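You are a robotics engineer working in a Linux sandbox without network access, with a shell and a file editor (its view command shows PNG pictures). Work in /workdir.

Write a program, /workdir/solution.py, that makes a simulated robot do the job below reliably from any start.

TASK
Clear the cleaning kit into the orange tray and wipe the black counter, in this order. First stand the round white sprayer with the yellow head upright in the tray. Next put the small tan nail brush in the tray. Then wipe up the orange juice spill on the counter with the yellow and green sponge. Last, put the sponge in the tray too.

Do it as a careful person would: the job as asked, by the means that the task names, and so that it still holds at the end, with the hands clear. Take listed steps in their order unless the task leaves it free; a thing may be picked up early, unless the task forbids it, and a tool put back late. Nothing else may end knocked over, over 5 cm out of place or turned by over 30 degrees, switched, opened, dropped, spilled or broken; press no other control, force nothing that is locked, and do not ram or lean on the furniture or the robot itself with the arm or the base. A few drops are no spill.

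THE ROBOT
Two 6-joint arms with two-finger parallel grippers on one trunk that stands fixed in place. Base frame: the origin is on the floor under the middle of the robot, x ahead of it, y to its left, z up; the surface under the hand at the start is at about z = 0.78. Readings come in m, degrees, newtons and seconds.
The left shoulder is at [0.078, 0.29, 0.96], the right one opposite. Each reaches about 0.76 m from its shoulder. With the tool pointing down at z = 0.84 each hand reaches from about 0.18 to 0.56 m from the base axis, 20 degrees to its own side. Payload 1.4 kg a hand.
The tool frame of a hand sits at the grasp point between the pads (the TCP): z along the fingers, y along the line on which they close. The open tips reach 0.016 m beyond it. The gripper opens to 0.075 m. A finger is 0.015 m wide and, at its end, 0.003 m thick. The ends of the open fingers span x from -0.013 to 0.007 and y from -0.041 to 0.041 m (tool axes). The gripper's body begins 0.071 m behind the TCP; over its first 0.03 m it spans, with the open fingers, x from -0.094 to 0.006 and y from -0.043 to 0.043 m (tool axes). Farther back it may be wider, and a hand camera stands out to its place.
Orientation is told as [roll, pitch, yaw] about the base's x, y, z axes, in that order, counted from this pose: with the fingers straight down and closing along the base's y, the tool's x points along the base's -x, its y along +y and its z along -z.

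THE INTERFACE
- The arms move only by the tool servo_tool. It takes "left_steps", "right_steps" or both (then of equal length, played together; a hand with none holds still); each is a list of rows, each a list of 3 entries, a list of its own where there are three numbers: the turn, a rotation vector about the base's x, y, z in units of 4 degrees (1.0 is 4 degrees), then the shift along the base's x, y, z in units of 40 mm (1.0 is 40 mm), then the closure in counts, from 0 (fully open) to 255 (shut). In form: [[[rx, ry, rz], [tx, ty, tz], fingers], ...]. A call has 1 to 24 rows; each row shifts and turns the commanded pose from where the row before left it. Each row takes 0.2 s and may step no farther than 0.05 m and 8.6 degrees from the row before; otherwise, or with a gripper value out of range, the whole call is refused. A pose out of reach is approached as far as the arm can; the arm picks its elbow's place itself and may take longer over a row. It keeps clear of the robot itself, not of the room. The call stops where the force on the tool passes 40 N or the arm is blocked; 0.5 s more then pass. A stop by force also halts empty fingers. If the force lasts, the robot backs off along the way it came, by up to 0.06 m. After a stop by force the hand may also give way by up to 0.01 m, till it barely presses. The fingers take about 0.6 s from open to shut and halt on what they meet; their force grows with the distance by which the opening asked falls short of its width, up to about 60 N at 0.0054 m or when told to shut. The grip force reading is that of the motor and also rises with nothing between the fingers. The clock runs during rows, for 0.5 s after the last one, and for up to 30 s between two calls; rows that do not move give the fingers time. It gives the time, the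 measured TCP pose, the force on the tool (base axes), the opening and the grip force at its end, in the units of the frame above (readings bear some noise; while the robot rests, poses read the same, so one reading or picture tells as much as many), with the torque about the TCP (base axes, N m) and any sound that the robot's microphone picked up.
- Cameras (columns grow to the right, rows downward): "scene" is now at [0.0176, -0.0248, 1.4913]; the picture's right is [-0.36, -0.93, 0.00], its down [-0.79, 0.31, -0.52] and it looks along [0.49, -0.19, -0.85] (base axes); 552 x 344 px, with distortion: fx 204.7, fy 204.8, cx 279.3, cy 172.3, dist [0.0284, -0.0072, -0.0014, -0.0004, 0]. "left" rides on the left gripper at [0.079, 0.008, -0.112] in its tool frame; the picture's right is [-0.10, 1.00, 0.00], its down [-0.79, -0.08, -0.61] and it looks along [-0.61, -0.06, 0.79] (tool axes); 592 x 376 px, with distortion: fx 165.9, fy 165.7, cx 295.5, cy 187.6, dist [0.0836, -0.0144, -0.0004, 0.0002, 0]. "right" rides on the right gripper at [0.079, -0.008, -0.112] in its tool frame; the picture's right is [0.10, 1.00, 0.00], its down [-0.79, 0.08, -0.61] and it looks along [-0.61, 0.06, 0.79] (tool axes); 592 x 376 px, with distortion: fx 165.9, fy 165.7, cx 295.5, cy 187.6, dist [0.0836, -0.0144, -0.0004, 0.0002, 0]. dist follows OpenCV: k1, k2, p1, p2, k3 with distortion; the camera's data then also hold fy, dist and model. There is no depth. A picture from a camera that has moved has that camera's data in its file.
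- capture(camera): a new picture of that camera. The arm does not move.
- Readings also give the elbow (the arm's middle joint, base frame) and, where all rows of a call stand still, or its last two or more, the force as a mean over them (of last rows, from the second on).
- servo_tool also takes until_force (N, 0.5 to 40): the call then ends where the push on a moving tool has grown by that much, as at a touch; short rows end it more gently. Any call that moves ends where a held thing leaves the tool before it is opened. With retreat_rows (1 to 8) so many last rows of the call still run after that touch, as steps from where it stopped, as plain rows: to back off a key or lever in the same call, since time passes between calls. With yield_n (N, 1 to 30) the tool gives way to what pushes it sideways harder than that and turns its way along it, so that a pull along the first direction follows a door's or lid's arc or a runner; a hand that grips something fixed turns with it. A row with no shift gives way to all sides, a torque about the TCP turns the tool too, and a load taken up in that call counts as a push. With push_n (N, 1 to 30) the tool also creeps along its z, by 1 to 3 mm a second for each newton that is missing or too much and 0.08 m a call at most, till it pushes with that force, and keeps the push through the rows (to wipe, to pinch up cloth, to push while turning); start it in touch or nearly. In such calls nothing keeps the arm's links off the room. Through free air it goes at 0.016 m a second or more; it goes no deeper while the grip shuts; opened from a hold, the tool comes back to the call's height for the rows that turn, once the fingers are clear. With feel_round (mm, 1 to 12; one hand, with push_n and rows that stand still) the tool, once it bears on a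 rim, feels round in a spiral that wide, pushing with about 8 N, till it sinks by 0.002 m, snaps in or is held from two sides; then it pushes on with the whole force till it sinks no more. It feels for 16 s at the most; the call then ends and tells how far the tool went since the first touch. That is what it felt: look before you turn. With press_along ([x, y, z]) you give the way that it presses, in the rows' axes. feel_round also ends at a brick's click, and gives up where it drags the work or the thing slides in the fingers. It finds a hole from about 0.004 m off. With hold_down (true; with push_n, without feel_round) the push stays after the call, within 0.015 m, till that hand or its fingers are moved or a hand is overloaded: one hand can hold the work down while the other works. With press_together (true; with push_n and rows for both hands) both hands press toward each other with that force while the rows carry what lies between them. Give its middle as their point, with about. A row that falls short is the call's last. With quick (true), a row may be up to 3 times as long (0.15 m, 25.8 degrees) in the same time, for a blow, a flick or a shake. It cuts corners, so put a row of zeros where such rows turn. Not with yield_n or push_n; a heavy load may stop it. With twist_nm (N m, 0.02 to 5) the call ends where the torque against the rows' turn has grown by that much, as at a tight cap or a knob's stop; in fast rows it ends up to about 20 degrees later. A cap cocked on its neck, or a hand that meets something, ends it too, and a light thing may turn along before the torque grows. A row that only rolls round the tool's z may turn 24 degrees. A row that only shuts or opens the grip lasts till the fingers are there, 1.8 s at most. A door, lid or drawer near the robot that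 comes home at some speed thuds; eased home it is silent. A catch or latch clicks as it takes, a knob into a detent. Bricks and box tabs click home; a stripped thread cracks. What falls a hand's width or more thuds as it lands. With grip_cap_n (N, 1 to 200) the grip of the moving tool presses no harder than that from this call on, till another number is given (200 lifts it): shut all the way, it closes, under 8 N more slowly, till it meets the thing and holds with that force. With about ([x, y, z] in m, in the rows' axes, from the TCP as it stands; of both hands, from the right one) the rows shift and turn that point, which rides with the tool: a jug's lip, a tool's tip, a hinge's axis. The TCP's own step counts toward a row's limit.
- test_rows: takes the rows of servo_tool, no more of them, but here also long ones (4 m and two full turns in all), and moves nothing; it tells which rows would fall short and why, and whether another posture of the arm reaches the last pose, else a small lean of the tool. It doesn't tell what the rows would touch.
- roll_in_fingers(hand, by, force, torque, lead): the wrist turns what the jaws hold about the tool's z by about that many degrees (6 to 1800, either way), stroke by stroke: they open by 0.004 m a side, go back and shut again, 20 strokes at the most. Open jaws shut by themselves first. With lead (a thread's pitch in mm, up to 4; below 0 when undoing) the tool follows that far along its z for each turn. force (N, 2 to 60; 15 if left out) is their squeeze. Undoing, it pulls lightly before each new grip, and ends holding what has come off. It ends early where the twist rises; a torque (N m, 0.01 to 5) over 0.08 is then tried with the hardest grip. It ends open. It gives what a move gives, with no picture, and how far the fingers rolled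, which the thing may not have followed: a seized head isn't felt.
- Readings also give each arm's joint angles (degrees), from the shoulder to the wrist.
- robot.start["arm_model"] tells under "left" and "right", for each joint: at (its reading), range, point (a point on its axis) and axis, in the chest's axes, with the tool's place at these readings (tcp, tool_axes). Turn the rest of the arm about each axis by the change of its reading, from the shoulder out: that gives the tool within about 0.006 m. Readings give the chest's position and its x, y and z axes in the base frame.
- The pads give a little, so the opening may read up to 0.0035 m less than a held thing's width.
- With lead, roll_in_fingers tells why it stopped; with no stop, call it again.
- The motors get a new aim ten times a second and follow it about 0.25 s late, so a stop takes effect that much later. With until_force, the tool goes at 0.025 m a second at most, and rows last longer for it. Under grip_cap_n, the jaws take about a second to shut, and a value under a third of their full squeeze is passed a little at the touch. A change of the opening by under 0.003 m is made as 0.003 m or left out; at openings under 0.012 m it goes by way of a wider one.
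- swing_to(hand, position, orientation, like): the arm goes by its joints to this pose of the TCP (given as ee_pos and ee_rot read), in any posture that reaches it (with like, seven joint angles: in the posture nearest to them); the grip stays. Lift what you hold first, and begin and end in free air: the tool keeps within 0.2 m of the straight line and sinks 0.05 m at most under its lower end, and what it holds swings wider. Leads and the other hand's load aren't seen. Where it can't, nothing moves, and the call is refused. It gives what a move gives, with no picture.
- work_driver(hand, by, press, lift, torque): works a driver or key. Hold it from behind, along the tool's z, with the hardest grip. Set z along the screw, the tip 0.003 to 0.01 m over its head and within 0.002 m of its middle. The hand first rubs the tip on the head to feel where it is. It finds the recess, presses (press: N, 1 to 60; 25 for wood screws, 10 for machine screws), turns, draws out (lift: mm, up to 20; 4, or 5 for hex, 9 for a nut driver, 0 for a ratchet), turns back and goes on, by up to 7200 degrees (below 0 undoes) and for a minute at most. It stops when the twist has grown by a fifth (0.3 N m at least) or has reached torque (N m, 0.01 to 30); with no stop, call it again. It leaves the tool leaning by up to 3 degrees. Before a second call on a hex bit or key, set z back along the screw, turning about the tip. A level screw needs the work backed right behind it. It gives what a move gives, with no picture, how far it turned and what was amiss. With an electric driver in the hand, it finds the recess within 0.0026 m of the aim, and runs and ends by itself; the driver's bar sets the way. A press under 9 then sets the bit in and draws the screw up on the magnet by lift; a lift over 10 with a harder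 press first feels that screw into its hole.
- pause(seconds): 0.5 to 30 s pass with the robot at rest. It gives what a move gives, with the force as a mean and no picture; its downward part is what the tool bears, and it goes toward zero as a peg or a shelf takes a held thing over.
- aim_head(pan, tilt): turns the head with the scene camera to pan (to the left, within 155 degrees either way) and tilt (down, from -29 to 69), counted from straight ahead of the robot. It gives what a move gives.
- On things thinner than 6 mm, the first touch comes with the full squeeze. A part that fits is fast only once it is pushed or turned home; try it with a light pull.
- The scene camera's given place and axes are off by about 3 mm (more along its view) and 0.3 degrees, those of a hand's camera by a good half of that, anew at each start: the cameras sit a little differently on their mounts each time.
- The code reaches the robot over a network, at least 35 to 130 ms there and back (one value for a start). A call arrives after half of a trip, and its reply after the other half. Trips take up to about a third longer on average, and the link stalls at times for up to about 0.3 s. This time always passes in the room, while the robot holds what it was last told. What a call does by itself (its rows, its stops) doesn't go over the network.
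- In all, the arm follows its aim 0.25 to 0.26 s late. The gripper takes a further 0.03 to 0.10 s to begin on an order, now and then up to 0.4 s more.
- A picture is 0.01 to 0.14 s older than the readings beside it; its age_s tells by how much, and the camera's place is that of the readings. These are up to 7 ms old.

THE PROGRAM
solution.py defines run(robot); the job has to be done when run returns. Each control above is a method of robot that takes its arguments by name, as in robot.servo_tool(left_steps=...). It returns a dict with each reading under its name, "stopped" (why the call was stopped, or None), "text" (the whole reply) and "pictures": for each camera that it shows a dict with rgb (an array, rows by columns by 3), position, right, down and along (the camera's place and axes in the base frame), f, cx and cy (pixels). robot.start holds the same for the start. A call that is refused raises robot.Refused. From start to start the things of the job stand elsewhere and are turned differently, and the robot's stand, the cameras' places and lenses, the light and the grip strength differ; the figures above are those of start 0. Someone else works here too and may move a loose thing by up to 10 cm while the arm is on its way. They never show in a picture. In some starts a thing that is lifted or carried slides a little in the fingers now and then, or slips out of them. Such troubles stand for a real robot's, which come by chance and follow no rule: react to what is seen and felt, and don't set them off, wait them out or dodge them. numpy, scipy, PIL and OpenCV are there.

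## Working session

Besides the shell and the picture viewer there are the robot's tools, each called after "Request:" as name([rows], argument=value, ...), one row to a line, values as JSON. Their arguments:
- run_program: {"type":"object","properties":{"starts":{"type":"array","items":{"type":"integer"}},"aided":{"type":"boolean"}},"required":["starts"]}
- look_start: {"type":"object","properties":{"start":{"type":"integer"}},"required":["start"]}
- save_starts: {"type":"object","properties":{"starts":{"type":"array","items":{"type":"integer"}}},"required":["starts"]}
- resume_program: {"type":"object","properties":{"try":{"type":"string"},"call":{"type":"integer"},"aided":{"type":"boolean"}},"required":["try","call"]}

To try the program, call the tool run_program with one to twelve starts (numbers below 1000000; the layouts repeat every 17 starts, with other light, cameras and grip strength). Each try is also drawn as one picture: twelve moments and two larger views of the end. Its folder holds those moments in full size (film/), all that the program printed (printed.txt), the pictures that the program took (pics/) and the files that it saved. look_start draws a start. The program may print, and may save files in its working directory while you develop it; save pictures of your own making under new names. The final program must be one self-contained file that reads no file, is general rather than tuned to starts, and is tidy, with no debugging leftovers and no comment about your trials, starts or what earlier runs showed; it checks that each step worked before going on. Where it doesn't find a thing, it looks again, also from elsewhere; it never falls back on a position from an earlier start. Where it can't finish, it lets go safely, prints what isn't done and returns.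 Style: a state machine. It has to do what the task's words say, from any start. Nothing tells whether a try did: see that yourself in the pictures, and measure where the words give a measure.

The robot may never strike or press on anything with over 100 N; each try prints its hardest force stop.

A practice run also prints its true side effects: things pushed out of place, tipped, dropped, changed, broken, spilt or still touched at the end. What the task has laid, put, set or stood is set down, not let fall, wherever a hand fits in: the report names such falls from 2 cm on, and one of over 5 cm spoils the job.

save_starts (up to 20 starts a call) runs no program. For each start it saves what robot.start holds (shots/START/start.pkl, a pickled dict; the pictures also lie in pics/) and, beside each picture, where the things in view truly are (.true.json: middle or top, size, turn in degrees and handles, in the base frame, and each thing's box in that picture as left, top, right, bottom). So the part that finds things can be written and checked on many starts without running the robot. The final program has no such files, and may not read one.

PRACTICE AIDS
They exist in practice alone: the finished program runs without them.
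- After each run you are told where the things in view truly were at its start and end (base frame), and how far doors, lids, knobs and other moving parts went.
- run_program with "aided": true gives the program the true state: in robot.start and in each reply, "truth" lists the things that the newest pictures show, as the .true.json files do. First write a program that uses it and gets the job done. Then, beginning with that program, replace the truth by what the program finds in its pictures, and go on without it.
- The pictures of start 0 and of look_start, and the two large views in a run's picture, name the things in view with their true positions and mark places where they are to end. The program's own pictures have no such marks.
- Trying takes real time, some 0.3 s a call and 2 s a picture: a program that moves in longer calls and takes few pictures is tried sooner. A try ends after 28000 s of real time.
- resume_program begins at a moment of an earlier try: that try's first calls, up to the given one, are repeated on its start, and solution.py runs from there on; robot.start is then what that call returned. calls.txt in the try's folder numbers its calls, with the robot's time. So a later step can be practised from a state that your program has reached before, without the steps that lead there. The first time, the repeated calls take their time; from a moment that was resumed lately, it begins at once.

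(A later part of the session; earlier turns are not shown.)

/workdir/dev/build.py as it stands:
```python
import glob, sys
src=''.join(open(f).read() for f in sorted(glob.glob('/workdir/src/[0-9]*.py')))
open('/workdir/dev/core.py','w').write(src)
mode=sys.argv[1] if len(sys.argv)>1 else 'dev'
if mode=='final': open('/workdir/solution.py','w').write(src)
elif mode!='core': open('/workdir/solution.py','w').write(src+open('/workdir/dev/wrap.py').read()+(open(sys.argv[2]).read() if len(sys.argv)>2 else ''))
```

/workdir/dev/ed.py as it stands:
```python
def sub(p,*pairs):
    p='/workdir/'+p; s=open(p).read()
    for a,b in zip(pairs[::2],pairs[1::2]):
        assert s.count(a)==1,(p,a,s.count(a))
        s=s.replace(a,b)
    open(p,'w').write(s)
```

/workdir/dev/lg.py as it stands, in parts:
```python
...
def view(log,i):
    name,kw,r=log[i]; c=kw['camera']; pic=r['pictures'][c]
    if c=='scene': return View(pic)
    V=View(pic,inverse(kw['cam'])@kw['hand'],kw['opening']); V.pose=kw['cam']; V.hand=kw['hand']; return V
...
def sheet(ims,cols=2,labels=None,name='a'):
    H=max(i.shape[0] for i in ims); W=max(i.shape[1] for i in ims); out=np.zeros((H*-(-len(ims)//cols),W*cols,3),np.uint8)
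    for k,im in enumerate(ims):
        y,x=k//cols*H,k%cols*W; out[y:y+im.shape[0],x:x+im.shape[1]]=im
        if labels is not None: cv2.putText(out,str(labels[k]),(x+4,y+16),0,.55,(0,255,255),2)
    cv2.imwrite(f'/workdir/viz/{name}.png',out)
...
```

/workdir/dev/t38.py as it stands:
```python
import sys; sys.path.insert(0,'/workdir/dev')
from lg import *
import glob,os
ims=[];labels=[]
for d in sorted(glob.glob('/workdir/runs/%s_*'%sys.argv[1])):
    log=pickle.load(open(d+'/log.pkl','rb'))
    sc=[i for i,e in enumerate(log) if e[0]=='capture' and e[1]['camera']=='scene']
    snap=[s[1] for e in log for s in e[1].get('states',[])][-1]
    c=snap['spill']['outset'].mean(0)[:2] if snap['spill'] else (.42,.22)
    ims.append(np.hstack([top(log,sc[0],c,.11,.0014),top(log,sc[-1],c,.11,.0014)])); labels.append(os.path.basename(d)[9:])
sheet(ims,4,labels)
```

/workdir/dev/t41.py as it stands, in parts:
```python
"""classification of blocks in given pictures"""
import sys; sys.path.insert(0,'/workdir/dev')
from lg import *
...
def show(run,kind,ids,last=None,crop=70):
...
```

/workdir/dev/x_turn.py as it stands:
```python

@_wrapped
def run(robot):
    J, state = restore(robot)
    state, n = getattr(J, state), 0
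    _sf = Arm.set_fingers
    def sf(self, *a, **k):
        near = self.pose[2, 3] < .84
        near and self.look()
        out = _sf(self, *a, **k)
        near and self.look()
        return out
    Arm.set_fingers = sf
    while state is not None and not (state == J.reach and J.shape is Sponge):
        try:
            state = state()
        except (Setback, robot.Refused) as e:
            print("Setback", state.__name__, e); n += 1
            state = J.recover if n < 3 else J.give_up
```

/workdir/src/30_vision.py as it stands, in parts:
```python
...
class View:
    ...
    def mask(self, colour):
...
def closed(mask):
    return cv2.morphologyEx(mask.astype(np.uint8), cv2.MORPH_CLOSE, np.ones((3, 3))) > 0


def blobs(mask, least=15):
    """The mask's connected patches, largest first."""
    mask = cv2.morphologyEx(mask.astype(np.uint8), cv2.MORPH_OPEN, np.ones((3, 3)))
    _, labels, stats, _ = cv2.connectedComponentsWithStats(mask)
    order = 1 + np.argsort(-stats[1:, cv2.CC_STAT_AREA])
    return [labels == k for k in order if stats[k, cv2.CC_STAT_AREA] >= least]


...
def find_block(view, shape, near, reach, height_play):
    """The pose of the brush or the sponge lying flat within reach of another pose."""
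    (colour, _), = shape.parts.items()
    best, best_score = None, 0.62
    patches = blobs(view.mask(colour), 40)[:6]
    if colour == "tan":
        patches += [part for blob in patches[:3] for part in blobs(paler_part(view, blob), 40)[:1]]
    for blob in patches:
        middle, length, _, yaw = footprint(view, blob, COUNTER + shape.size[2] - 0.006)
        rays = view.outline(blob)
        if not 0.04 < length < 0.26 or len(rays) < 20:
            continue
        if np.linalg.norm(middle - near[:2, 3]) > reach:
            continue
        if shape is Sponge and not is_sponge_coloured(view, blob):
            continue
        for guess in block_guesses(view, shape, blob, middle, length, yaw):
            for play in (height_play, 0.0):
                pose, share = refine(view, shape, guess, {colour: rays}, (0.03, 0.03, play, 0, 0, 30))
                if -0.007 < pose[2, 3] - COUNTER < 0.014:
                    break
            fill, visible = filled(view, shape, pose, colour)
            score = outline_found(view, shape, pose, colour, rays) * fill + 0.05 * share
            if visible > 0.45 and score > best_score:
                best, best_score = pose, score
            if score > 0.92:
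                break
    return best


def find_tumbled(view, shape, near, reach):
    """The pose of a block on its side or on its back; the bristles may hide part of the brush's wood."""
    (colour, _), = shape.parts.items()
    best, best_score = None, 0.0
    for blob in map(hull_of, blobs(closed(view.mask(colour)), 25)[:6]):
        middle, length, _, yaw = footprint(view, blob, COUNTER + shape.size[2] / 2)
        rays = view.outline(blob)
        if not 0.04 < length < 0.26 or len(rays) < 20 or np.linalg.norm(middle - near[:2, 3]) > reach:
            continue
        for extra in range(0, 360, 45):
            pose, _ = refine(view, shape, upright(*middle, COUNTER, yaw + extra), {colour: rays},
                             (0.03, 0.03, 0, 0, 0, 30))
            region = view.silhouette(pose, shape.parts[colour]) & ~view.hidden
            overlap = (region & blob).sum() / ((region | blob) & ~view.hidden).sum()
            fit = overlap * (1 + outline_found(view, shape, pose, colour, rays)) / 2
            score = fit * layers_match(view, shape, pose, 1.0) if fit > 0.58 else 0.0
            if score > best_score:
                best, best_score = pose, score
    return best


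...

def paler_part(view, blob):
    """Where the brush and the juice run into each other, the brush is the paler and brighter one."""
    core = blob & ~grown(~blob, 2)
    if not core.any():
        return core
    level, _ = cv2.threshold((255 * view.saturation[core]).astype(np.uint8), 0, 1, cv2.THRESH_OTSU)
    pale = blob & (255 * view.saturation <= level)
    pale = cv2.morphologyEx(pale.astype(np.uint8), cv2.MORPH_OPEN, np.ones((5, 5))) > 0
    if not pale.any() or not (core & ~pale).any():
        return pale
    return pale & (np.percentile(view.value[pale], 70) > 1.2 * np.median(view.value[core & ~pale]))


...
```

View /workdir/viz/a.png

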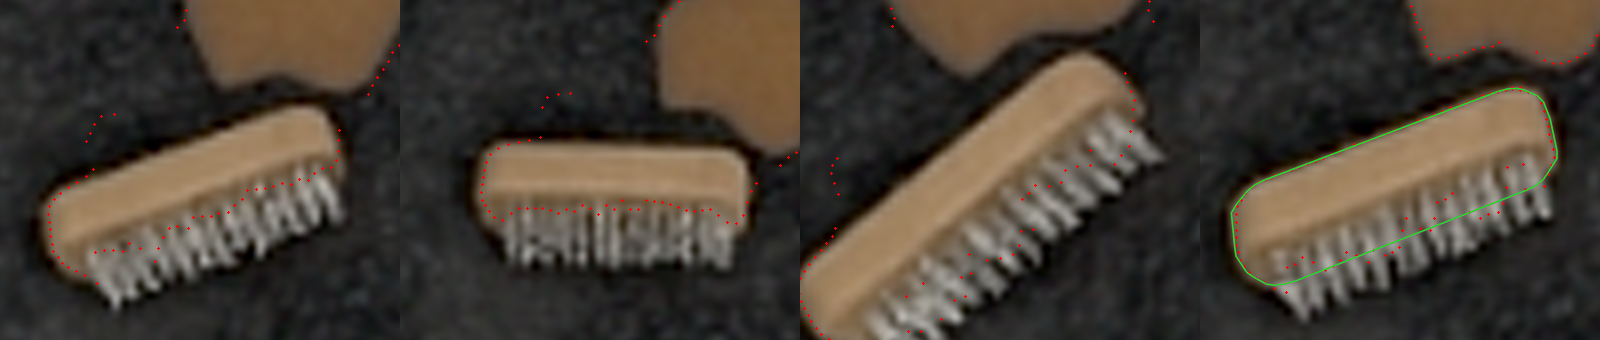

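```bash
cd /workdir && cat > /tmp/e1.py <<'E'
import sys; sys.path.insert(0,'/workdir/dev')
from ed import sub
sub('src/30_vision.py',
'''    patches = blobs(view.mask(colour), 40)[:6]
    if colour == "tan":
        patches += [part for blob in patches[:3] for part in blobs(paler_part(view, blob), 40)[:1]]
    for blob in patches:
''','''    for blob in block_patches(view, colour, view.mask(colour)):
''',
'''map(hull_of, blobs(closed(view.mask(colour)), 25)[:6]):''','''map(hull_of, block_patches(view, colour, closed(view.mask(colour)))):''',
'''def paler_part(view, blob):''','''def block_patches(view, colour, mask):
    """The patches of a mask that may be a block."""
    patches = blobs(mask, 30)[:6]
    if colour == "tan":
        patches += [part for blob in patches[:3] for part in blobs(paler_part(view, blob), 30)[:1]]
    return patches


def paler_part(view, blob):''')
E
python3 /tmp/e1.py; python3 dev/build.py core; cd dev; cat > t45.py <<'E'
from t41 import *
ims=show('021_3003',Brush,[67,69,72],(.33,.29))+show('025_3003',Brush,[33,36,39],(.44,.375))+show('024_3003',Brush,[70,72,74,76,79,81],(.35,.25))
sheet(ims,6)
E
export OMP_NUM_THREADS=1; python3 t45.py
```

```text
021_3003 67 scene Brush None False | BrushOnSide (0.329 0.294 y-174) 0.50 | BrushOnBack (0.333 0.291 y13) 0.88 => BrushOnBack 0.9s
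021_3003 69 scene Brush (0.329 0.286 y13) 0.42 | BrushOnSide (0.328 0.293 y-174) 0.54 | BrushOnBack (0.334 0.291 y13) 0.86 => BrushOnBack 0.8s
021_3003 72 left Brush None False | BrushOnSide None False | BrushOnBack (0.327 0.293 y13) 0.86 => BrushOnBack 0.4s
025_3003 33 scene Brush None False | BrushOnSide (0.442 0.374 y-109) 0.82 | BrushOnBack None False => BrushOnSide 0.9s
025_3003 36 left Brush (0.407 0.248 y-155) 0.63 | BrushOnSide (0.437 0.375 y-107) 0.89 | BrushOnBack None False => BrushOnSide 0.5s
025_3003 39 left Brush None False | BrushOnSide (0.438 0.375 y-106) 0.91 | BrushOnBack None False => BrushOnSide 0.4s
024_3003 70 scene Brush None False | BrushOnSide (0.352 0.246 y-69) 0.86 | BrushOnBack None False => BrushOnSide 0.8s
024_3003 72 scene Brush (0.434 0.204 y149) 0.43 | BrushOnSide (0.353 0.246 y-67) 0.84 | BrushOnBack None False => BrushOnSide 0.9s
024_3003 74 scene Brush (0.439 0.215 y123) 0.48 | BrushOnSide (0.350 0.247 y-67) 0.87 | BrushOnBack (0.358 0.252 y-68) 0.24 => BrushOnSide 0.8s
024_3003 76 scene Brush None False | BrushOnSide (0.352 0.247 y-67) 0.87 | BrushOnBack (0.359 0.252 y113) 0.23 => BrushOnSide 0.8s
024_3003 79 left Brush None False | BrushOnSide (0.350 0.248 y-67) 0.85 | BrushOnBack None False => BrushOnSide 0.7s
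024_3003 81 left Brush (0.434 0.237 y118) 0.62 | BrushOnSide (0.349 0.248 y-67) 0.85 | BrushOnBack None False => BrushOnSide 0.8s
```

```bash
cd /workdir && python3 dev/mk.py 021_3003 66 dev/x_turn.py | cut -c1-30
```

```text
state survey [(0, 'survey'), (
```

Request:
resume_program(try="021_start3003", call=66)

```text
start 3003: the program ran to its end; ended at 209 s after 98 calls; force stops 0; side effects: sponge was laid on the spill, not wiped over it; picture: runs/026_start3003/film.png
truly, at the start (base frame, m): water sprayer middle [0.41, -0.27, 0.851], turned -90.0 degrees; tray top [0.42, -0.03, 0.784], turned -90.0 degrees; nail brush middle [0.329, 0.246, 0.797], turned -170.0 degrees; sponge middle [0.564, 0.175, 0.796]; red trigger middle [0.41, -0.231, 0.924], turned to -0.0 degrees (shut 0.0, open 20.0); yellow spray head middle [0.41, -0.254, 0.88], turned -90.0 degrees; orange tray middle [0.42, -0.03, 0.809], turned -90.0 degrees; checked cloth middle [0.628, -0.184, 0.792], its own corners [[0.675, -0.123, 0.781], [0.551, -0.095, 0.781], [0.556, -0.281, 0.781], [0.668, -0.243, 0.781]], 52% lying open; red-striped cloth middle [0.665, 0.015, 0.781], its own corners [[0.554, 0.104, 0.782], [0.565, -0.089, 0.782], [0.775, -0.07, 0.781], [0.762, 0.12, 0.782]], 97% lying open
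truly, at the end (base frame, m): water sprayer middle [0.452, -0.097, 0.855], turned -148.0 degrees; tray top [0.42, -0.03, 0.784], turned -90.0 degrees; nail brush middle [0.468, 0.028, 0.801], turned 90.0 degrees; sponge middle [0.564, 0.175, 0.796]; laundry capsule middle [0.591, 0.533, 0.794], turned 4.0 degrees; laundry capsule middle [0.589, 0.576, 0.794], turned -2.0 degrees; yellow spray head middle [0.466, -0.088, 0.884], turned -148.0 degrees; empty soap carton middle [0.606, 0.384, 0.797], turned -104.0 degrees
truly, parts that move: red trigger turns from 0 (shut) to 20 (open) degrees: -0 at the start, -0 to -0 on the way, -0 at the end; top counter drawer slides from 0 (shut) to 420 (open) mm: 0 at the start, 0 to 0 on the way, 0 at the end; middle counter drawer slides from 0 (shut) to 420 (open) mm: 0 at the start, 0 to 0 on the way, 0 at the end; bathroom cleaner trigger turns from 0 (shut) to 20 (open) degrees: -0 at the start, -0 to -0 on the way, -0 at the end; left cupboard door turns from 0 (shut) to 100 (open) degrees: 0 at the start, 0 to 0 on the way, 0 at the end
```

```bash
cd /workdir && python3 dev/build.py dev
```

```text
(no output)
```

Request:
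run_program(starts=[31001,31002,31003,31004,31005,31006,31007,31008,31009,31010,31011,31012])

```text
start 31001: the program ran to its end; ended at 183 s after 139 calls; force stops 0; side effects: none; picture: runs/027_start31001/film.png
truly, at the start (base frame, m): water sprayer middle [0.46, -0.27, 0.851], turned -90.0 degrees; tray top [0.47, -0.03, 0.784], turned -90.0 degrees; nail brush middle [0.365, 0.174, 0.797], turned 106.0 degrees; sponge middle [0.707, 0.194, 0.796]; yellow spray head middle [0.46, -0.254, 0.88], turned -90.0 degrees; red trigger middle [0.46, -0.231, 0.924], turned to -0.0 degrees (shut 0.0, open 20.0); orange tray middle [0.47, -0.03, 0.809], turned -90.0 degrees
truly, at the end (base frame, m): water sprayer middle [0.503, -0.094, 0.855], turned -147.0 degrees; tray top [0.47, -0.03, 0.784], turned -90.0 degrees; nail brush middle [0.434, -0.012, 0.801], turned 105.0 degrees; sponge middle [0.504, 0.012, 0.8]
truly, parts that move: red trigger turns from 0 (shut) to 20 (open) degrees: -0 at the start, -0 to -0 on the way, -0 at the end; bathroom cleaner trigger turns from 0 (shut) to 20 (open) degrees: -0 at the start, -0 to -0 on the way, -0 at the end; top counter drawer slides from 0 (shut) to 420 (open) mm: 0 at the start, 0 to 0 on the way, 0 at the end; left cupboard door turns from 0 (shut) to 100 (open) degrees: 0 at the start, 0 to 0 on the way, 0 at the end
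Done: the counter is wiped and the kit is in the tray.

start 31002: the program ran to its end; ended at 167 s after 119 calls; force stops 0; side effects: none; picture: runs/027_start31002/film.png
truly, at the start (base frame, m): water sprayer middle [0.41, -0.27, 0.851], turned -90.0 degrees; tray top [0.42, -0.03, 0.784], turned -90.0 degrees; nail brush middle [0.329, 0.246, 0.797], turned -170.0 degrees; sponge middle [0.564, 0.175, 0.796]; red trigger middle [0.41, -0.231, 0.924], turned to -0.0 degrees (shut 0.0, open 20.0); yellow spray head middle [0.41, -0.254, 0.88], turned -90.0 degrees; orange tray middle [0.42, -0.03, 0.809], turned -90.0 degrees; checked cloth middle [0.628, -0.184, 0.792], its own corners [[0.675, -0.123, 0.781], [0.551, -0.095, 0.781], [0.556, -0.281, 0.781], [0.668, -0.243, 0.781]], 52% lying open; empty soap carton middle [0.606, 0.384, 0.797], turned -104.0 degrees; red-striped cloth middle [0.665, 0.015, 0.781], its own corners [[0.554, 0.104, 0.782], [0.565, -0.089, 0.782], [0.775, -0.07, 0.781], [0.762, 0.12, 0.782]], 97% lying open; top counter drawer middle [0.504, 0.365, 0.63], slid to 0.0 (shut 0.0, open 0.42)
truly, at the end (base frame, m): water sprayer middle [0.453, -0.095, 0.855], turned -147.0 degrees; tray top [0.42, -0.03, 0.784], turned -90.0 degrees; nail brush middle [0.466, 0.021, 0.801], turned 90.0 degrees; sponge middle [0.389, -0.003, 0.8]; laundry capsule middle [0.591, 0.533, 0.794], turned 4.0 degrees; laundry capsule middle [0.589, 0.576, 0.794], turned -2.0 degrees; yellow spray head middle [0.466, -0.086, 0.884], turned -147.0 degrees; empty soap carton middle [0.606, 0.384, 0.797], turned -104.0 degrees
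truly, parts that move: red trigger turns from 0 (shut) to 20 (open) degrees: -0 at the start, -0 to -0 on the way, -0 at the end; top counter drawer slides from 0 (shut) to 420 (open) mm: 0 at the start, 0 to 0 on the way, 0 at the end; bathroom cleaner trigger turns from 0 (shut) to 20 (open) degrees: -0 at the start, -0 to -0 on the way, -0 at the end; middle counter drawer slides from 0 (shut) to 420 (open) mm: 0 at the start, 0 to 0 on the way, 0 at the end; left cupboard door turns from 0 (shut) to 100 (open) degrees: 0 at the start, 0 to 0 on the way, 0 at the end
Done: the counter is wiped and the kit is in the tray.

start 31003: the program ran to its end; ended at 153 s after 112 calls; force stops 0; side effects: none; picture: runs/027_start31003/film.png
truly, at the start (base frame, m): water sprayer middle [0.41, -0.27, 0.851], turned -90.0 degrees; tray top [0.42, -0.03, 0.784], turned -90.0 degrees; nail brush middle [0.314, 0.182, 0.797], turned 68.0 degrees; sponge middle [0.585, 0.18, 0.796]; yellow spray head middle [0.41, -0.254, 0.88], turned -90.0 degrees; red trigger middle [0.41, -0.231, 0.924], turned to -0.0 degrees (shut 0.0, open 20.0); orange tray middle [0.42, -0.03, 0.809], turned -90.0 degrees; empty soap carton middle [0.606, 0.384, 0.797], turned -104.0 degrees
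truly, at the end (base frame, m): water sprayer middle [0.451, -0.092, 0.855], turned -148.0 degrees; tray top [0.42, -0.03, 0.784], turned -90.0 degrees; nail brush middle [0.469, 0.013, 0.801], turned 90.0 degrees; sponge middle [0.398, 0.005, 0.8]; laundry capsule middle [0.591, 0.533, 0.794], turned 4.0 degrees; yellow spray head middle [0.465, -0.083, 0.884], turned -148.0 degrees; empty soap carton middle [0.606, 0.384, 0.797], turned -104.0 degrees; laundry capsule middle [0.589, 0.576, 0.794], turned -2.0 degrees
truly, parts that move: red trigger turns from 0 (shut) to 20 (open) degrees: -0 at the start, -0 to -0 on the way, -0 at the end; bathroom cleaner trigger turns from 0 (shut) to 20 (open) degrees: -0 at the start, -0 to -0 on the way, -0 at the end; top counter drawer slides from 0 (shut) to 420 (open) mm: 0 at the start, 0 to 0 on the way, 0 at the end; left cupboard door turns from 0 (shut) to 100 (open) degrees: 0 at the start, 0 to 0 on the way, 0 at the end
Done: the counter is wiped and the kit is in the tray.

start 31004: the program ran to its end; ended at 164 s after 123 calls; force stops 0; side effects: none; picture: runs/027_start31004/film.png
truly, at the start (base frame, m): water sprayer middle [0.46, -0.22, 0.851], turned -90.0 degrees; tray top [0.47, 0.02, 0.784], turned -90.0 degrees; nail brush middle [0.379, 0.229, 0.797], turned 27.0 degrees; sponge middle [0.619, 0.278, 0.796]; yellow spray head middle [0.46, -0.204, 0.88], turned -90.0 degrees; red trigger middle [0.46, -0.181, 0.924], turned to -0.0 degrees (shut 0.0, open 20.0); orange tray middle [0.47, 0.02, 0.809], turned -90.0 degrees
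truly, at the end (base frame, m): water sprayer middle [0.487, -0.044, 0.855], turned -148.0 degrees; tray top [0.47, 0.02, 0.784], turned -90.0 degrees; nail brush middle [0.515, 0.067, 0.801], turned -90.0 degrees; sponge middle [0.449, 0.063, 0.8]
truly, parts that move: red trigger turns from 0 (shut) to 20 (open) degrees: -0 at the start, -0 to -0 on the way, -0 at the end; bathroom cleaner trigger turns from 0 (shut) to 20 (open) degrees: -0 at the start, -0 to -0 on the way, -0 at the end; top counter drawer slides from 0 (shut) to 420 (open) mm: 0 at the start, 0 to 0 on the way, 0 at the end; left cupboard door turns from 0 (shut) to 100 (open) degrees: 0 at the start, 0 to 0 on the way, 0 at the end
Done: the counter is wiped and the kit is in the tray.

start 31005: the program ran to its end; ended at 162 s after 115 calls; force stops 0; side effects: none; picture: runs/027_start31005/film.png
truly, at the start (base frame, m): water sprayer middle [0.36, -0.27, 0.851], turned -90.0 degrees; tray top [0.349, -0.038, 0.784], turned -95.0 degrees; nail brush middle [0.265, 0.282, 0.797], turned -112.0 degrees; sponge middle [0.553, 0.2, 0.796]; red trigger middle [0.36, -0.231, 0.924], turned to -0.0 degrees (shut 0.0, open 20.0); yellow spray head middle [0.36, -0.254, 0.88], turned -90.0 degrees; orange tray middle [0.349, -0.038, 0.809], turned -95.0 degrees; empty soap carton middle [0.556, 0.384, 0.797], turned -104.0 degrees; checked cloth middle [0.578, -0.184, 0.792], its own corners [[0.625, -0.123, 0.781], [0.501, -0.095, 0.781], [0.506, -0.281, 0.781], [0.618, -0.243, 0.781]], 52% lying open; red-striped cloth middle [0.615, 0.015, 0.781], its own corners [[0.504, 0.104, 0.782], [0.516, -0.089, 0.782], [0.725, -0.07, 0.781], [0.712, 0.12, 0.782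]], 97% lying open; bathroom cleaner trigger middle [0.742, 0.204, 1.005], turned to -0.0 degrees (shut 0.0, open 20.0); top counter drawer middle [0.454, 0.365, 0.63], slid to 0.0 (shut 0.0, open 0.42); laundry capsule middle [0.541, 0.533, 0.794], turned 4.0 degrees; bathroom cleaner middle [0.755, 0.17, 0.915], turned -70.0 degrees
truly, at the end (base frame, m): water sprayer middle [0.378, -0.104, 0.855], turned -138.0 degrees; tray top [0.349, -0.038, 0.784], turned -95.0 degrees; nail brush middle [0.391, 0.005, 0.801], turned 100.0 degrees; sponge middle [0.313, -0.017, 0.8]; laundry capsule middle [0.541, 0.533, 0.794], turned 4.0 degrees; yellow spray head middle [0.39, -0.093, 0.884], turned -138.0 degrees; laundry capsule middle [0.539, 0.576, 0.794], turned -2.0 degrees; empty soap carton middle [0.556, 0.384, 0.797], turned -104.0 degrees; capsule box middle [0.57, 0.555, 0.8], turned -90.0 degrees; red trigger middle [0.407, -0.078, 0.928], turned to -0.0 degrees (shut 0.0, open 20.0); laundry capsule middle [0.601, 0.534, 0.794], turned -4.0 degrees; laundry capsule middle [0.6, 0.577, 0.794], turned 3.0 degrees
truly, parts that move: red trigger turns from 0 (shut) to 20 (open) degrees: -0 at the start, -0 to -0 on the way, -0 at the end; bathroom cleaner trigger turns from 0 (shut) to 20 (open) degrees: -0 at the start, -0 to -0 on the way, -0 at the end; top counter drawer slides from 0 (shut) to 420 (open) mm: 0 at the start, 0 to 0 on the way, 0 at the end; middle counter drawer slides from 0 (shut) to 420 (open) mm: 0 at the start, 0 to 0 on the way, 0 at the end; left cupboard door turns from 0 (shut) to 100 (open) degrees: 0 at the start, 0 to 0 on the way, 0 at the end
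Done: the counter is wiped and the kit is in the tray.

start 31006: the program ran to its end; ended at 167 s after 117 calls; force stops 0; side effects: none; picture: runs/027_start31006/film.png
truly, at the start (base frame, m): water sprayer middle [0.41, -0.27, 0.851], turned -90.0 degrees; tray top [0.42, -0.03, 0.784], turned -90.0 degrees; nail brush middle [0.323, 0.173, 0.797], turned -165.0 degrees; sponge middle [0.597, 0.253, 0.796]; red trigger middle [0.41, -0.231, 0.924], turned to -0.0 degrees (shut 0.0, open 20.0); yellow spray head middle [0.41, -0.254, 0.88], turned -90.0 degrees; orange tray middle [0.42, -0.03, 0.809], turned -90.0 degrees; checked cloth middle [0.628, -0.184, 0.792], its own corners [[0.675, -0.123, 0.781], [0.551, -0.095, 0.781], [0.556, -0.281, 0.781], [0.668, -0.243, 0.781]], 52% lying open; red-striped cloth middle [0.665, 0.015, 0.781], its own corners [[0.554, 0.104, 0.782], [0.566, -0.089, 0.782], [0.775, -0.07, 0.781], [0.762, 0.12, 0.782]], 97% lying open; empty soap carton middle [0.606, 0.384, 0.797], turned -104.0 degrees
truly, at the end (base frame, m): water sprayer middle [0.454, -0.096, 0.855], turned -148.0 degrees; tray top [0.42, -0.03, 0.784], turned -90.0 degrees; nail brush middle [0.47, 0.012, 0.801], turned 90.0 degrees; sponge middle [0.401, 0.011, 0.8]; laundry capsule middle [0.591, 0.533, 0.794], turned 4.0 degrees; yellow spray head middle [0.467, -0.087, 0.884], turned -148.0 degrees; laundry capsule middle [0.589, 0.576, 0.794], turned -2.0 degrees; empty soap carton middle [0.606, 0.384, 0.797], turned -104.0 degrees; capsule box middle [0.62, 0.555, 0.8], turned -90.0 degrees
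truly, parts that move: red trigger turns from 0 (shut) to 20 (open) degrees: -0 at the start, -0 to -0 on the way, -0 at the end; bathroom cleaner trigger turns from 0 (shut) to 20 (open) degrees: -0 at the start, -0 to -0 on the way, -0 at the end; top counter drawer slides from 0 (shut) to 420 (open) mm: 0 at the start, 0 to 0 on the way, 0 at the end; left cupboard door turns from 0 (shut) to 100 (open) degrees: 0 at the start, 0 to 0 on the way, 0 at the end
Done: the counter is wiped and the kit is in the tray.

start 31007: the program ran to its end; ended at 152 s after 116 calls; force stops 0; side effects: none; picture: runs/027_start31007/film.png
truly, at the start (base frame, m): water sprayer middle [0.46, -0.27, 0.851], turned -90.0 degrees; tray top [0.47, -0.03, 0.784], turned -90.0 degrees; nail brush middle [0.37, 0.178, 0.797], turned 138.0 degrees; sponge middle [0.642, 0.262, 0.796]; yellow spray head middle [0.46, -0.254, 0.88], turned -90.0 degrees; red trigger middle [0.46, -0.231, 0.924], turned to -0.0 degrees (shut 0.0, open 20.0); orange tray middle [0.47, -0.03, 0.809], turned -90.0 degrees
truly, at the end (base frame, m): water sprayer middle [0.503, -0.093, 0.855], turned -146.0 degrees; tray top [0.47, -0.03, 0.784], turned -90.0 degrees; nail brush middle [0.509, 0.018, 0.801], turned 91.0 degrees; sponge middle [0.434, 0.014, 0.8]
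truly, parts that move: red trigger turns from 0 (shut) to 20 (open) degrees: -0 at the start, -0 to -0 on the way, -0 at the end; bathroom cleaner trigger turns from 0 (shut) to 20 (open) degrees: -0 at the start, -0 to -0 on the way, -0 at the end; top counter drawer slides from 0 (shut) to 420 (open) mm: 0 at the start, 0 to 0 on the way, 0 at the end; left cupboard door turns from 0 (shut) to 100 (open) degrees: 0 at the start, 0 to 0 on the way, 0 at the end
Done: the counter is wiped and the kit is in the tray.

start 31008: the program ran to its end; ended at 190 s after 141 calls; force stops 0; side effects: none; picture: runs/027_start31008/film.png
truly, at the start (base frame, m): water sprayer middle [0.46, -0.27, 0.851], turned -90.0 degrees; tray top [0.443, -0.057, 0.784], turned 4.0 degrees; nail brush middle [0.44, 0.14, 0.797], turned -15.0 degrees; sponge middle [0.664, 0.201, 0.796]; yellow spray head middle [0.46, -0.254, 0.88], turned -90.0 degrees; red trigger middle [0.46, -0.231, 0.924], turned to -0.0 degrees (shut 0.0, open 20.0); orange tray middle [0.443, -0.057, 0.809], turned 4.0 degrees; empty soap carton middle [0.656, 0.384, 0.797], turned -104.0 degrees
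truly, at the end (base frame, m): water sprayer middle [0.511, -0.093, 0.855], turned -155.0 degrees; tray top [0.443, -0.057, 0.784], turned 4.0 degrees; nail brush middle [0.426, -0.02, 0.801], turned 4.0 degrees; sponge middle [0.4, -0.096, 0.8]
truly, parts that move: red trigger turns from 0 (shut) to 20 (open) degrees: -0 at the start, -0 to -0 on the way, -0 at the end; bathroom cleaner trigger turns from 0 (shut) to 20 (open) degrees: -0 at the start, -0 to -0 on the way, -0 at the end; top counter drawer slides from 0 (shut) to 420 (open) mm: 0 at the start, 0 to 0 on the way, 0 at the end; left cupboard door turns from 0 (shut) to 100 (open) degrees: 0 at the start, 0 to 0 on the way, 0 at the end
Done: the counter is wiped and the kit is in the tray.

start 31009: the program ran to its end; ended at 188 s after 135 calls; force stops 0; side effects: none; picture: runs/027_start31009/film.png
truly, at the start (base frame, m): water sprayer middle [0.46, -0.22, 0.851], turned -90.0 degrees; tray top [0.439, 0.004, 0.784], turned 80.0 degrees; nail brush middle [0.355, 0.317, 0.797], turned 108.0 degrees; sponge middle [0.619, 0.256, 0.796]; yellow spray head middle [0.46, -0.204, 0.88], turned -90.0 degrees; red trigger middle [0.46, -0.181, 0.924], turned to -0.0 degrees (shut 0.0, open 20.0); orange tray middle [0.439, 0.004, 0.809], turned 80.0 degrees
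truly, at the end (base frame, m): water sprayer middle [0.459, -0.064, 0.855], turned -141.0 degrees; tray top [0.439, 0.004, 0.784], turned 80.0 degrees; nail brush middle [0.488, 0.042, 0.801], turned 95.0 degrees; sponge middle [0.415, 0.035, 0.8]
truly, parts that move: red trigger turns from 0 (shut) to 20 (open) degrees: -0 at the start, -0 to -0 on the way, -0 at the end; top counter drawer slides from 0 (shut) to 420 (open) mm: 0 at the start, 0 to 0 on the way, 0 at the end; middle counter drawer slides from 0 (shut) to 420 (open) mm: 0 at the start, 0 to 0 on the way, 0 at the end; bathroom cleaner trigger turns from 0 (shut) to 20 (open) degrees: -0 at the start, -0 to -0 on the way, -0 at the end; left cupboard door turns from 0 (shut) to 100 (open) degrees: 0 at the start, 0 to 0 on the way, 0 at the end
Setback in stow: stopped in row 4 (right hand): the held thing left the tool; the commanded pose is now the measured one
Done: the counter is wiped and the kit is in the tray.

start 31010: the program ran to its end; ended at 188 s after 128 calls; force stops 0; side effects: none; picture: runs/027_start31010/film.png
truly, at the start (base frame, m): water sprayer middle [0.46, -0.27, 0.851], turned -90.0 degrees; tray top [0.47, -0.03, 0.784], turned -90.0 degrees; nail brush middle [0.385, 0.258, 0.797], turned 98.0 degrees; sponge middle [0.623, 0.195, 0.796]; red trigger middle [0.46, -0.231, 0.924], turned to -0.0 degrees (shut 0.0, open 20.0); yellow spray head middle [0.46, -0.254, 0.88], turned -90.0 degrees; orange tray middle [0.47, -0.03, 0.809], turned -90.0 degrees; checked cloth middle [0.678, -0.184, 0.792], its own corners [[0.725, -0.123, 0.781], [0.601, -0.095, 0.781], [0.606, -0.281, 0.781], [0.718, -0.243, 0.781]], 52% lying open
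truly, at the end (base frame, m): water sprayer middle [0.503, -0.098, 0.855], turned -147.0 degrees; tray top [0.469, -0.03, 0.784], turned -90.0 degrees; nail brush middle [0.414, -0.048, 0.801], turned 90.0 degrees; sponge middle [0.484, 0.01, 0.8]
truly, parts that move: red trigger turns from 0 (shut) to 20 (open) degrees: -0 at the start, -0 to -0 on the way, -0 at the end; bathroom cleaner trigger turns from 0 (shut) to 20 (open) degrees: -0 at the start, -0 to -0 on the way, -0 at the end; top counter drawer slides from 0 (shut) to 420 (open) mm: 0 at the start, 0 to 0 on the way, 0 at the end; middle counter drawer slides from 0 (shut) to 420 (open) mm: 0 at the start, 0 to 0 on the way, 0 at the end; left cupboard door turns from 0 (shut) to 100 (open) degrees: 0 at the start, 0 to 0 on the way, 0 at the end
Done: the counter is wiped and the kit is in the tray.

start 31011: the program ran to its end; ended at 184 s after 125 calls; force stops 0; side effects: none; picture: runs/027_start31011/film.png
truly, at the start (base frame, m): water sprayer middle [0.36, -0.22, 0.851], turned -90.0 degrees; tray top [0.33, 0.014, 0.784], turned 90.0 degrees; nail brush middle [0.297, 0.327, 0.797], turned -120.0 degrees; sponge middle [0.564, 0.228, 0.796]; red trigger middle [0.36, -0.181, 0.924], turned to -0.0 degrees (shut 0.0, open 20.0); orange tray middle [0.33, 0.014, 0.809], turned 90.0 degrees; yellow spray head middle [0.36, -0.204, 0.88], turned -90.0 degrees; empty soap carton middle [0.556, 0.434, 0.797], turned -104.0 degrees; checked cloth middle [0.578, -0.134, 0.792], its own corners [[0.625, -0.073, 0.781], [0.501, -0.045, 0.781], [0.506, -0.231, 0.781], [0.618, -0.193, 0.781]], 52% lying open; red-striped cloth middle [0.615, 0.065, 0.781],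 its own corners [[0.504, 0.154, 0.782], [0.515, -0.039, 0.782], [0.725, -0.02, 0.781], [0.712, 0.17, 0.782]], 97% lying open; top counter drawer middle [0.454, 0.415, 0.63], slid to 0.0 (shut 0.0, open 0.42); bathroom cleaner trigger middle [0.743, 0.254, 1.005], turned to -0.0 degrees (shut 0.0, open 20.0)
truly, at the end (base frame, m): water sprayer middle [0.369, -0.055, 0.855], turned -132.0 degrees; tray top [0.33, 0.014, 0.784], turned 90.0 degrees; nail brush middle [0.285, 0.009, 0.801], turned 90.0 degrees; sponge middle [0.36, 0.061, 0.8]; empty soap carton middle [0.556, 0.434, 0.797], turned -104.0 degrees; laundry capsule middle [0.541, 0.583, 0.794], turned 4.0 degrees; laundry capsule middle [0.539, 0.626, 0.794], turned -2.0 degrees; capsule box middle [0.57, 0.605, 0.8], turned -90.0 degrees; laundry capsule middle [0.601, 0.584, 0.794], turned -4.0 degrees; top counter drawer middle [0.454, 0.415, 0.63], slid to 0.0 (shut 0.0, open 0.42); yellow spray head middle [0.379, -0.043, 0.884], turned -132.0 degrees
truly, parts that move: red trigger turns from 0 (shut) to 20 (open) degrees: -0 at the start, -0 to -0 on the way, -0 at the end; top counter drawer slides from 0 (shut) to 420 (open) mm: 0 at the start, 0 to 0 on the way, 0 at the end; bathroom cleaner trigger turns from 0 (shut) to 20 (open) degrees: -0 at the start, -0 to -0 on the way, -0 at the end; middle counter drawer slides from 0 (shut) to 420 (open) mm: 0 at the start, 0 to 0 on the way, 0 at the end; left cupboard door turns from 0 (shut) to 100 (open) degrees: 0 at the start, 0 to 0 on the way, 0 at the end
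Done: the counter is wiped and the kit is in the tray.

start 31012: the program ran to its end; ended at 202 s after 147 calls; force stops 0; side effects: none; picture: runs/027_start31012/film.png
truly, at the start (base frame, m): water sprayer middle [0.46, -0.22, 0.851], turned -90.0 degrees; tray top [0.449, 0.029, 0.784], turned 89.0 degrees; nail brush middle [0.366, 0.311, 0.797], turned 7.0 degrees; sponge middle [0.678, 0.272, 0.796]; yellow spray head middle [0.46, -0.204, 0.88], turned -90.0 degrees; red trigger middle [0.46, -0.181, 0.924], turned to -0.0 degrees (shut 0.0, open 20.0); orange tray middle [0.449, 0.029, 0.809], turned 89.0 degrees
truly, at the end (base frame, m): water sprayer middle [0.48, -0.037, 0.855], turned -148.0 degrees; tray top [0.449, 0.029, 0.784], turned 89.0 degrees; nail brush middle [0.496, 0.075, 0.801], turned -91.0 degrees; sponge middle [0.42, 0.065, 0.8]
truly, parts that move: red trigger turns from 0 (shut) to 20 (open) degrees: -0 at the start, -0 to -0 on the way, -0 at the end; bathroom cleaner trigger turns from 0 (shut) to 20 (open) degrees: -0 at the start, -0 to -0 on the way, -0 at the end; top counter drawer slides from 0 (shut) to 420 (open) mm: 0 at the start, 0 to 0 on the way, 0 at the end; middle counter drawer slides from 0 (shut) to 420 (open) mm: 0 at the start, 0 to 0 on the way, 0 at the end; left cupboard door turns from 0 (shut) to 100 (open) degrees: 0 at the start, 0 to 0 on the way, 0 at the end
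Done: the counter is wiped and the kit is in the tray.
```

```bash
cd /workdir; sed -E 's/^(STATE [a-z_]+ [A-Za-z]+) .*(Sprayer.: .[^)]*\)).*/\1 \2/' runs/027_start31009/trace.txt | sed -n 20,75p | cut -c1-210; cd dev; python3 t38.py 027; python3 t40.py 027
```

```text
  #12 t18.5 servo r x1  [0.3733, 0.0178, 0.99] [0.0, -19.9, -5.5] [-1.2, -2.7, 0.3] 0.06 0.0  
    plan_grips lean 30 roll 0 yaw 180
  #13 t23.9 servo r x24  [0.4975, -0.2734, 1.0218] [-11.2, -29.5, 96.9] [-1.3, 0.2, 0.0] 0.06 0.1  
  #14 capture right
    look_closely Sprayer(0.459 -0.216 0.778 y92 t0)
STATE grasp Sprayer Sprayer': '(0.459 -0.216 0.780 y92 t0)
  #15 t25.7 servo r x5  [0.462, -0.2754, 0.9844] [-1.8, -30.4, 94.0] [7.6, -0.3, 3.5] 0.06 0.0   err -0.6 2.5 -1.3
  #16 t26.5 servo r x1  [0.4652, -0.2747, 0.9826] [-2.0, -30.5, 94.2] [-8.2, 1.5, -3.6] 0.06 0.1   err -0.2 -0.7 0.6
  #17 capture right
    look_closely Sprayer(0.457 -0.214 0.775 y90 t0)
  #18 t28.1 servo r x3  [0.4609, -0.2472, 0.9714] [-1.9, -30.3, 92.7] [8.1, -0.4, 3.1] 0.06 0.1   err 0.4 0.2 0.3
  #19 capture right
    look_closely Sprayer(0.457 -0.213 0.777 y91 t0)
  #20 t29.0 servo r x1  [0.4603, -0.2399, 0.973] [-1.7, -30.5, 93.2] [-4.7, -0.1, -2.3] 0.06 0.1   err -0.8 1.4 -0.4
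  #21 t29.8 servo r x1  [0.4632, -0.2337, 0.9709] [-2.5, -30.6, 93.7] [3.0, -1.1, 1.5] 0.06 0.1   err -0.5 -1.7 -0.6
  #22 t30.6 servo r x1  [0.4601, -0.2276, 0.9653] [-1.3, -30.4, 92.8] [-5.2, -1.0, -3.5] 0.06 0.1   err 1.5 1.3 2.2
  #23 t31.4 servo r x1  [0.4606, -0.2209, 0.9658] [-1.6, -30.6, 93.0] [1.9, -0.7, -1.5] 0.06 0.0   err 0.0 0.7 0.1
  #24 t32.2 servo r x1  [0.4625, -0.2148, 0.9658] [-2.8, -30.6, 93.2] [5.6, -1.3, 1.8] 0.06 0.0   err -0.6 -1.3 -1.9
  #25 capture right
  #26 t34.5 servo r x6  [0.462, -0.2149, 0.9653] [-2.7, -30.6, 93.2] [5.5, -0.4, 1.2] 0.0161 56.1  
  #27 t35.9 servo r x4  [0.4606, -0.2145, 0.9877] [-1.9, -30.6, 92.7] [-5.2, -0.6, 0.0] 0.0146 55.8   err 0.9 1.4 2.4
  #28 capture right
    find_held (array([-0.7218, -0.5763, -0.1002]), array([-0.003 ,  0.0002,  0.0188]))
STATE stow Sprayer Sprayer': '(0.457 -0.213 0.780 y91 t0)
    plan_spot (0.461 -0.059 0.784 y35 t0)
  #29 t38.2 servo r x16  [0.4649, -0.2167, 1.0448] [-2.7, -29.5, 75.1] [-0.8, -0.3, 0.1] 0.0 40.9 stopped in row 4 (right hand): the held thing left the tool; the commanded pose is now the measured one ['stoppe
SETBACK stopped in row 4 (right hand): the held thing left the tool; the commanded pose is now the measured one
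STATE recover Sprayer Sprayer': '(0.457 -0.213 0.780 y91 t0)
STATE survey Sprayer {'Tray': '(0.438 0.011 0.780 y80 t0)', 'Brush': '(0.353 0.326 0.780 y108 t0)', 'Sponge': '(0.617 0.265 0.780 y164 t0)'} juice None cpu 1.8
  #30 t43.6 servo r x24  [0.2524, -0.4685, 1.045] [0.3, -13.0, -38.2] [1.8, 0.0, 1.8] 0.0 40.4  
  #31 t44.6 servo r x2  [0.2522, -0.4679, 1.0348] [0.4, -12.9, -38.3] [2.6, -1.8, 2.4] 0.0 41.0  
  #32 capture scene
    find_tray (0.438 0.011 0.780 y80 t0)
    plan_grips lean 30 roll 0 yaw 180
    plan_grips []
STATE reach Sprayer Sprayer': '(0.457 -0.215 0.780 y82 t0)
  #33 t46.3 servo r x1  [0.2517, -0.4686, 1.0345] [0.2, -13.1, -38.3] [2.5, -1.3, 1.3] 0.0595 0.1  
    plan_grips lean 30 roll 0 yaw 180
  #34 t51.7 servo r x24  [0.4567, -0.2737, 1.0188] [-1.3, -29.5, 79.7] [-7.7, 2.1, -4.3] 0.0595 0.0  
  #35 t52.6 servo r x2  [0.458, -0.2734, 1.0195] [-2.7, -30.2, 85.3] [-3.2, 0.9, -2.0] 0.0595 0.1  
  #36 capture right
    look_closely Sprayer(0.457 -0.216 0.776 y83 t0)
STATE grasp Sprayer Sprayer': '(0.457 -0.216 0.780 y83 t0)
  #37 t54.2 servo r x4  [0.4528, -0.2754, 0.9831] [-2.0, -30.5, 85.2] [4.4, 0.0, 1.6] 0.0595 0.1   err -0.5 0.8 -1.6
  #38 capture right
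    look_closely Sprayer(0.457 -0.216 0.776 y84 t0)
  #39 t55.7 servo r x3  [0.4578, -0.2487, 0.9719] [-1.6, -30.7, 85.8] [-0.1, 0.2, 0.8] 0.0595 0.1   err 0.5 0.2 1.2
  #40 capture right
    look_closely Sprayer(0.456 -0.214 0.776 y83 t0)
  #41 t56.6 servo r x1  [0.4579, -0.2417, 0.9696] [-1.7, -30.5, 85.4] [7.7, -2.0, 1.9] 0.0595 0.1   err 1.3 -0.5 0.9
  #42 t57.4 servo r x1  [0.4585, -0.2339, 0.9697] [-1.7, -30.6, 85.1] [5.0, -1.3, 1.8] 0.0595 0.1   err -1.0 -0.2 -0.4
  #43 t58.2 servo r x1  [0.4588, -0.2286, 0.9673] [-2.3, -30.8, 85.4] [6.3, -1.8, 1.8] 0.0595 0.0   err 0.2 0.2 -0.7
  #44 t59.0 servo r x1  [0.4589, -0.2209, 0.9652] [-1.9, -30.6, 85.4] [-4.3, -0.5, -0.6] 0.0595 0.0   err -0.8 1.0 -0.1
  #45 t59.8 servo r x1  [0.4597, -0.2162, 0.9596] [-1.0, -30.6, 84.5] [-5.0, -0.9, -1.5] 0.0595 0.0   err 2.4 0.7 2.0
  #46 capture right
  #47 t62.3 servo r x6  [0.461, -0.2161, 0.9589] [-1.1, -30.6, 84.6] [2.1, -1.0, 1.6] 0.0182 56.1  
027_start31001 Spr   3   0 y  1 | Bru   7  -3 y  0 | Spo   5  -7 y  1 1/2 2/2 2/5 1/1 wipes 1 aside 1 nudge 0 cling 0 left 2
027_start31002 Spr   3  -2 y  7 | Bru   3  -5 y -2 | Spo   0  -8 y  0 1/2 1/1 1/2 1/1 wipes 1 aside 0 nudge 0 cling 0 left 0
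027_start31003 Spr   1   0 y -4 | Bru   7  -6 y -2 | Spo   4  -9 y -1 1/3 1/3 1/1 1/0 wipes 1 aside 0 nudge 0 cling 0 left 2
027_start31004 Spr   4   0 y  1 | Bru   8  -2 y -2 | Spo   5  -5 y  0 1/14 1/1 1/1 0/0 wipes 1 aside 0 nudge 0 cling 0 left 2
027_start31005 Spr   4  -1 y -4 | Bru   0  -3 y  0 | Spo  -3  -6 y -1 1/2 1/2 1/1 1/2 wipes 1 aside 0 nudge 0 cling 0 left 0
027_start31006 Spr   3  -2 y -6 | Bru   8  -2 y -1 | Spo   6  -4 y  0 1/2 1/1 0/0 0/0 wipes 1 aside 0 nudge 0 cling 0 left 2
027_start31007 Spr   3   0 y -1 | Bru  -4  -2 y  0 | Spo  -6  -6 y  0 1/4 1/1 1/2 1/1 wipes 1 aside 0 nudge 0 cling 0 left 2
027_start31008 Spr   5  -2 y  1 | Bru   9  -7 y -1 | Spo  11  -6 y  1 1/1 1/1 1/3 0/1 wipes 1 aside 1 nudge 0 cling 0 left 4
027_start31009 Spr  -4 -154 y 56 | Spr   3   0 y -1 | Bru   3  -3 y -2 | Spo  -1  -7 y  0 1/19 1/3 1/1 0/2 0/0 wipes 1 aside 0 nudge 0 cling 0 left 5
027_start31010 Spr   5  -4 y  1 | Bru  -2  -3 y  0 | Spo  -3  -8 y  0 1/2 2/2 1/2 1/0 wipes 1 aside 0 nudge 1 cling 0 left 0
027_start31011 Spr   1  -4 y  6 | Bru   7   0 y  0 | Spo   6  -7 y  1 1/2 2/2 1/4 1/0 wipes 1 aside 0 nudge 0 cling 0 left 2
027_start31012 Spr   3  -1 y  0 | Bru   4  -3 y -1 | Spo   0  -2 y  1 1/3 1/2 1/2 0/0 wipes 1 aside 1 nudge 0 cling 0 left 2
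```

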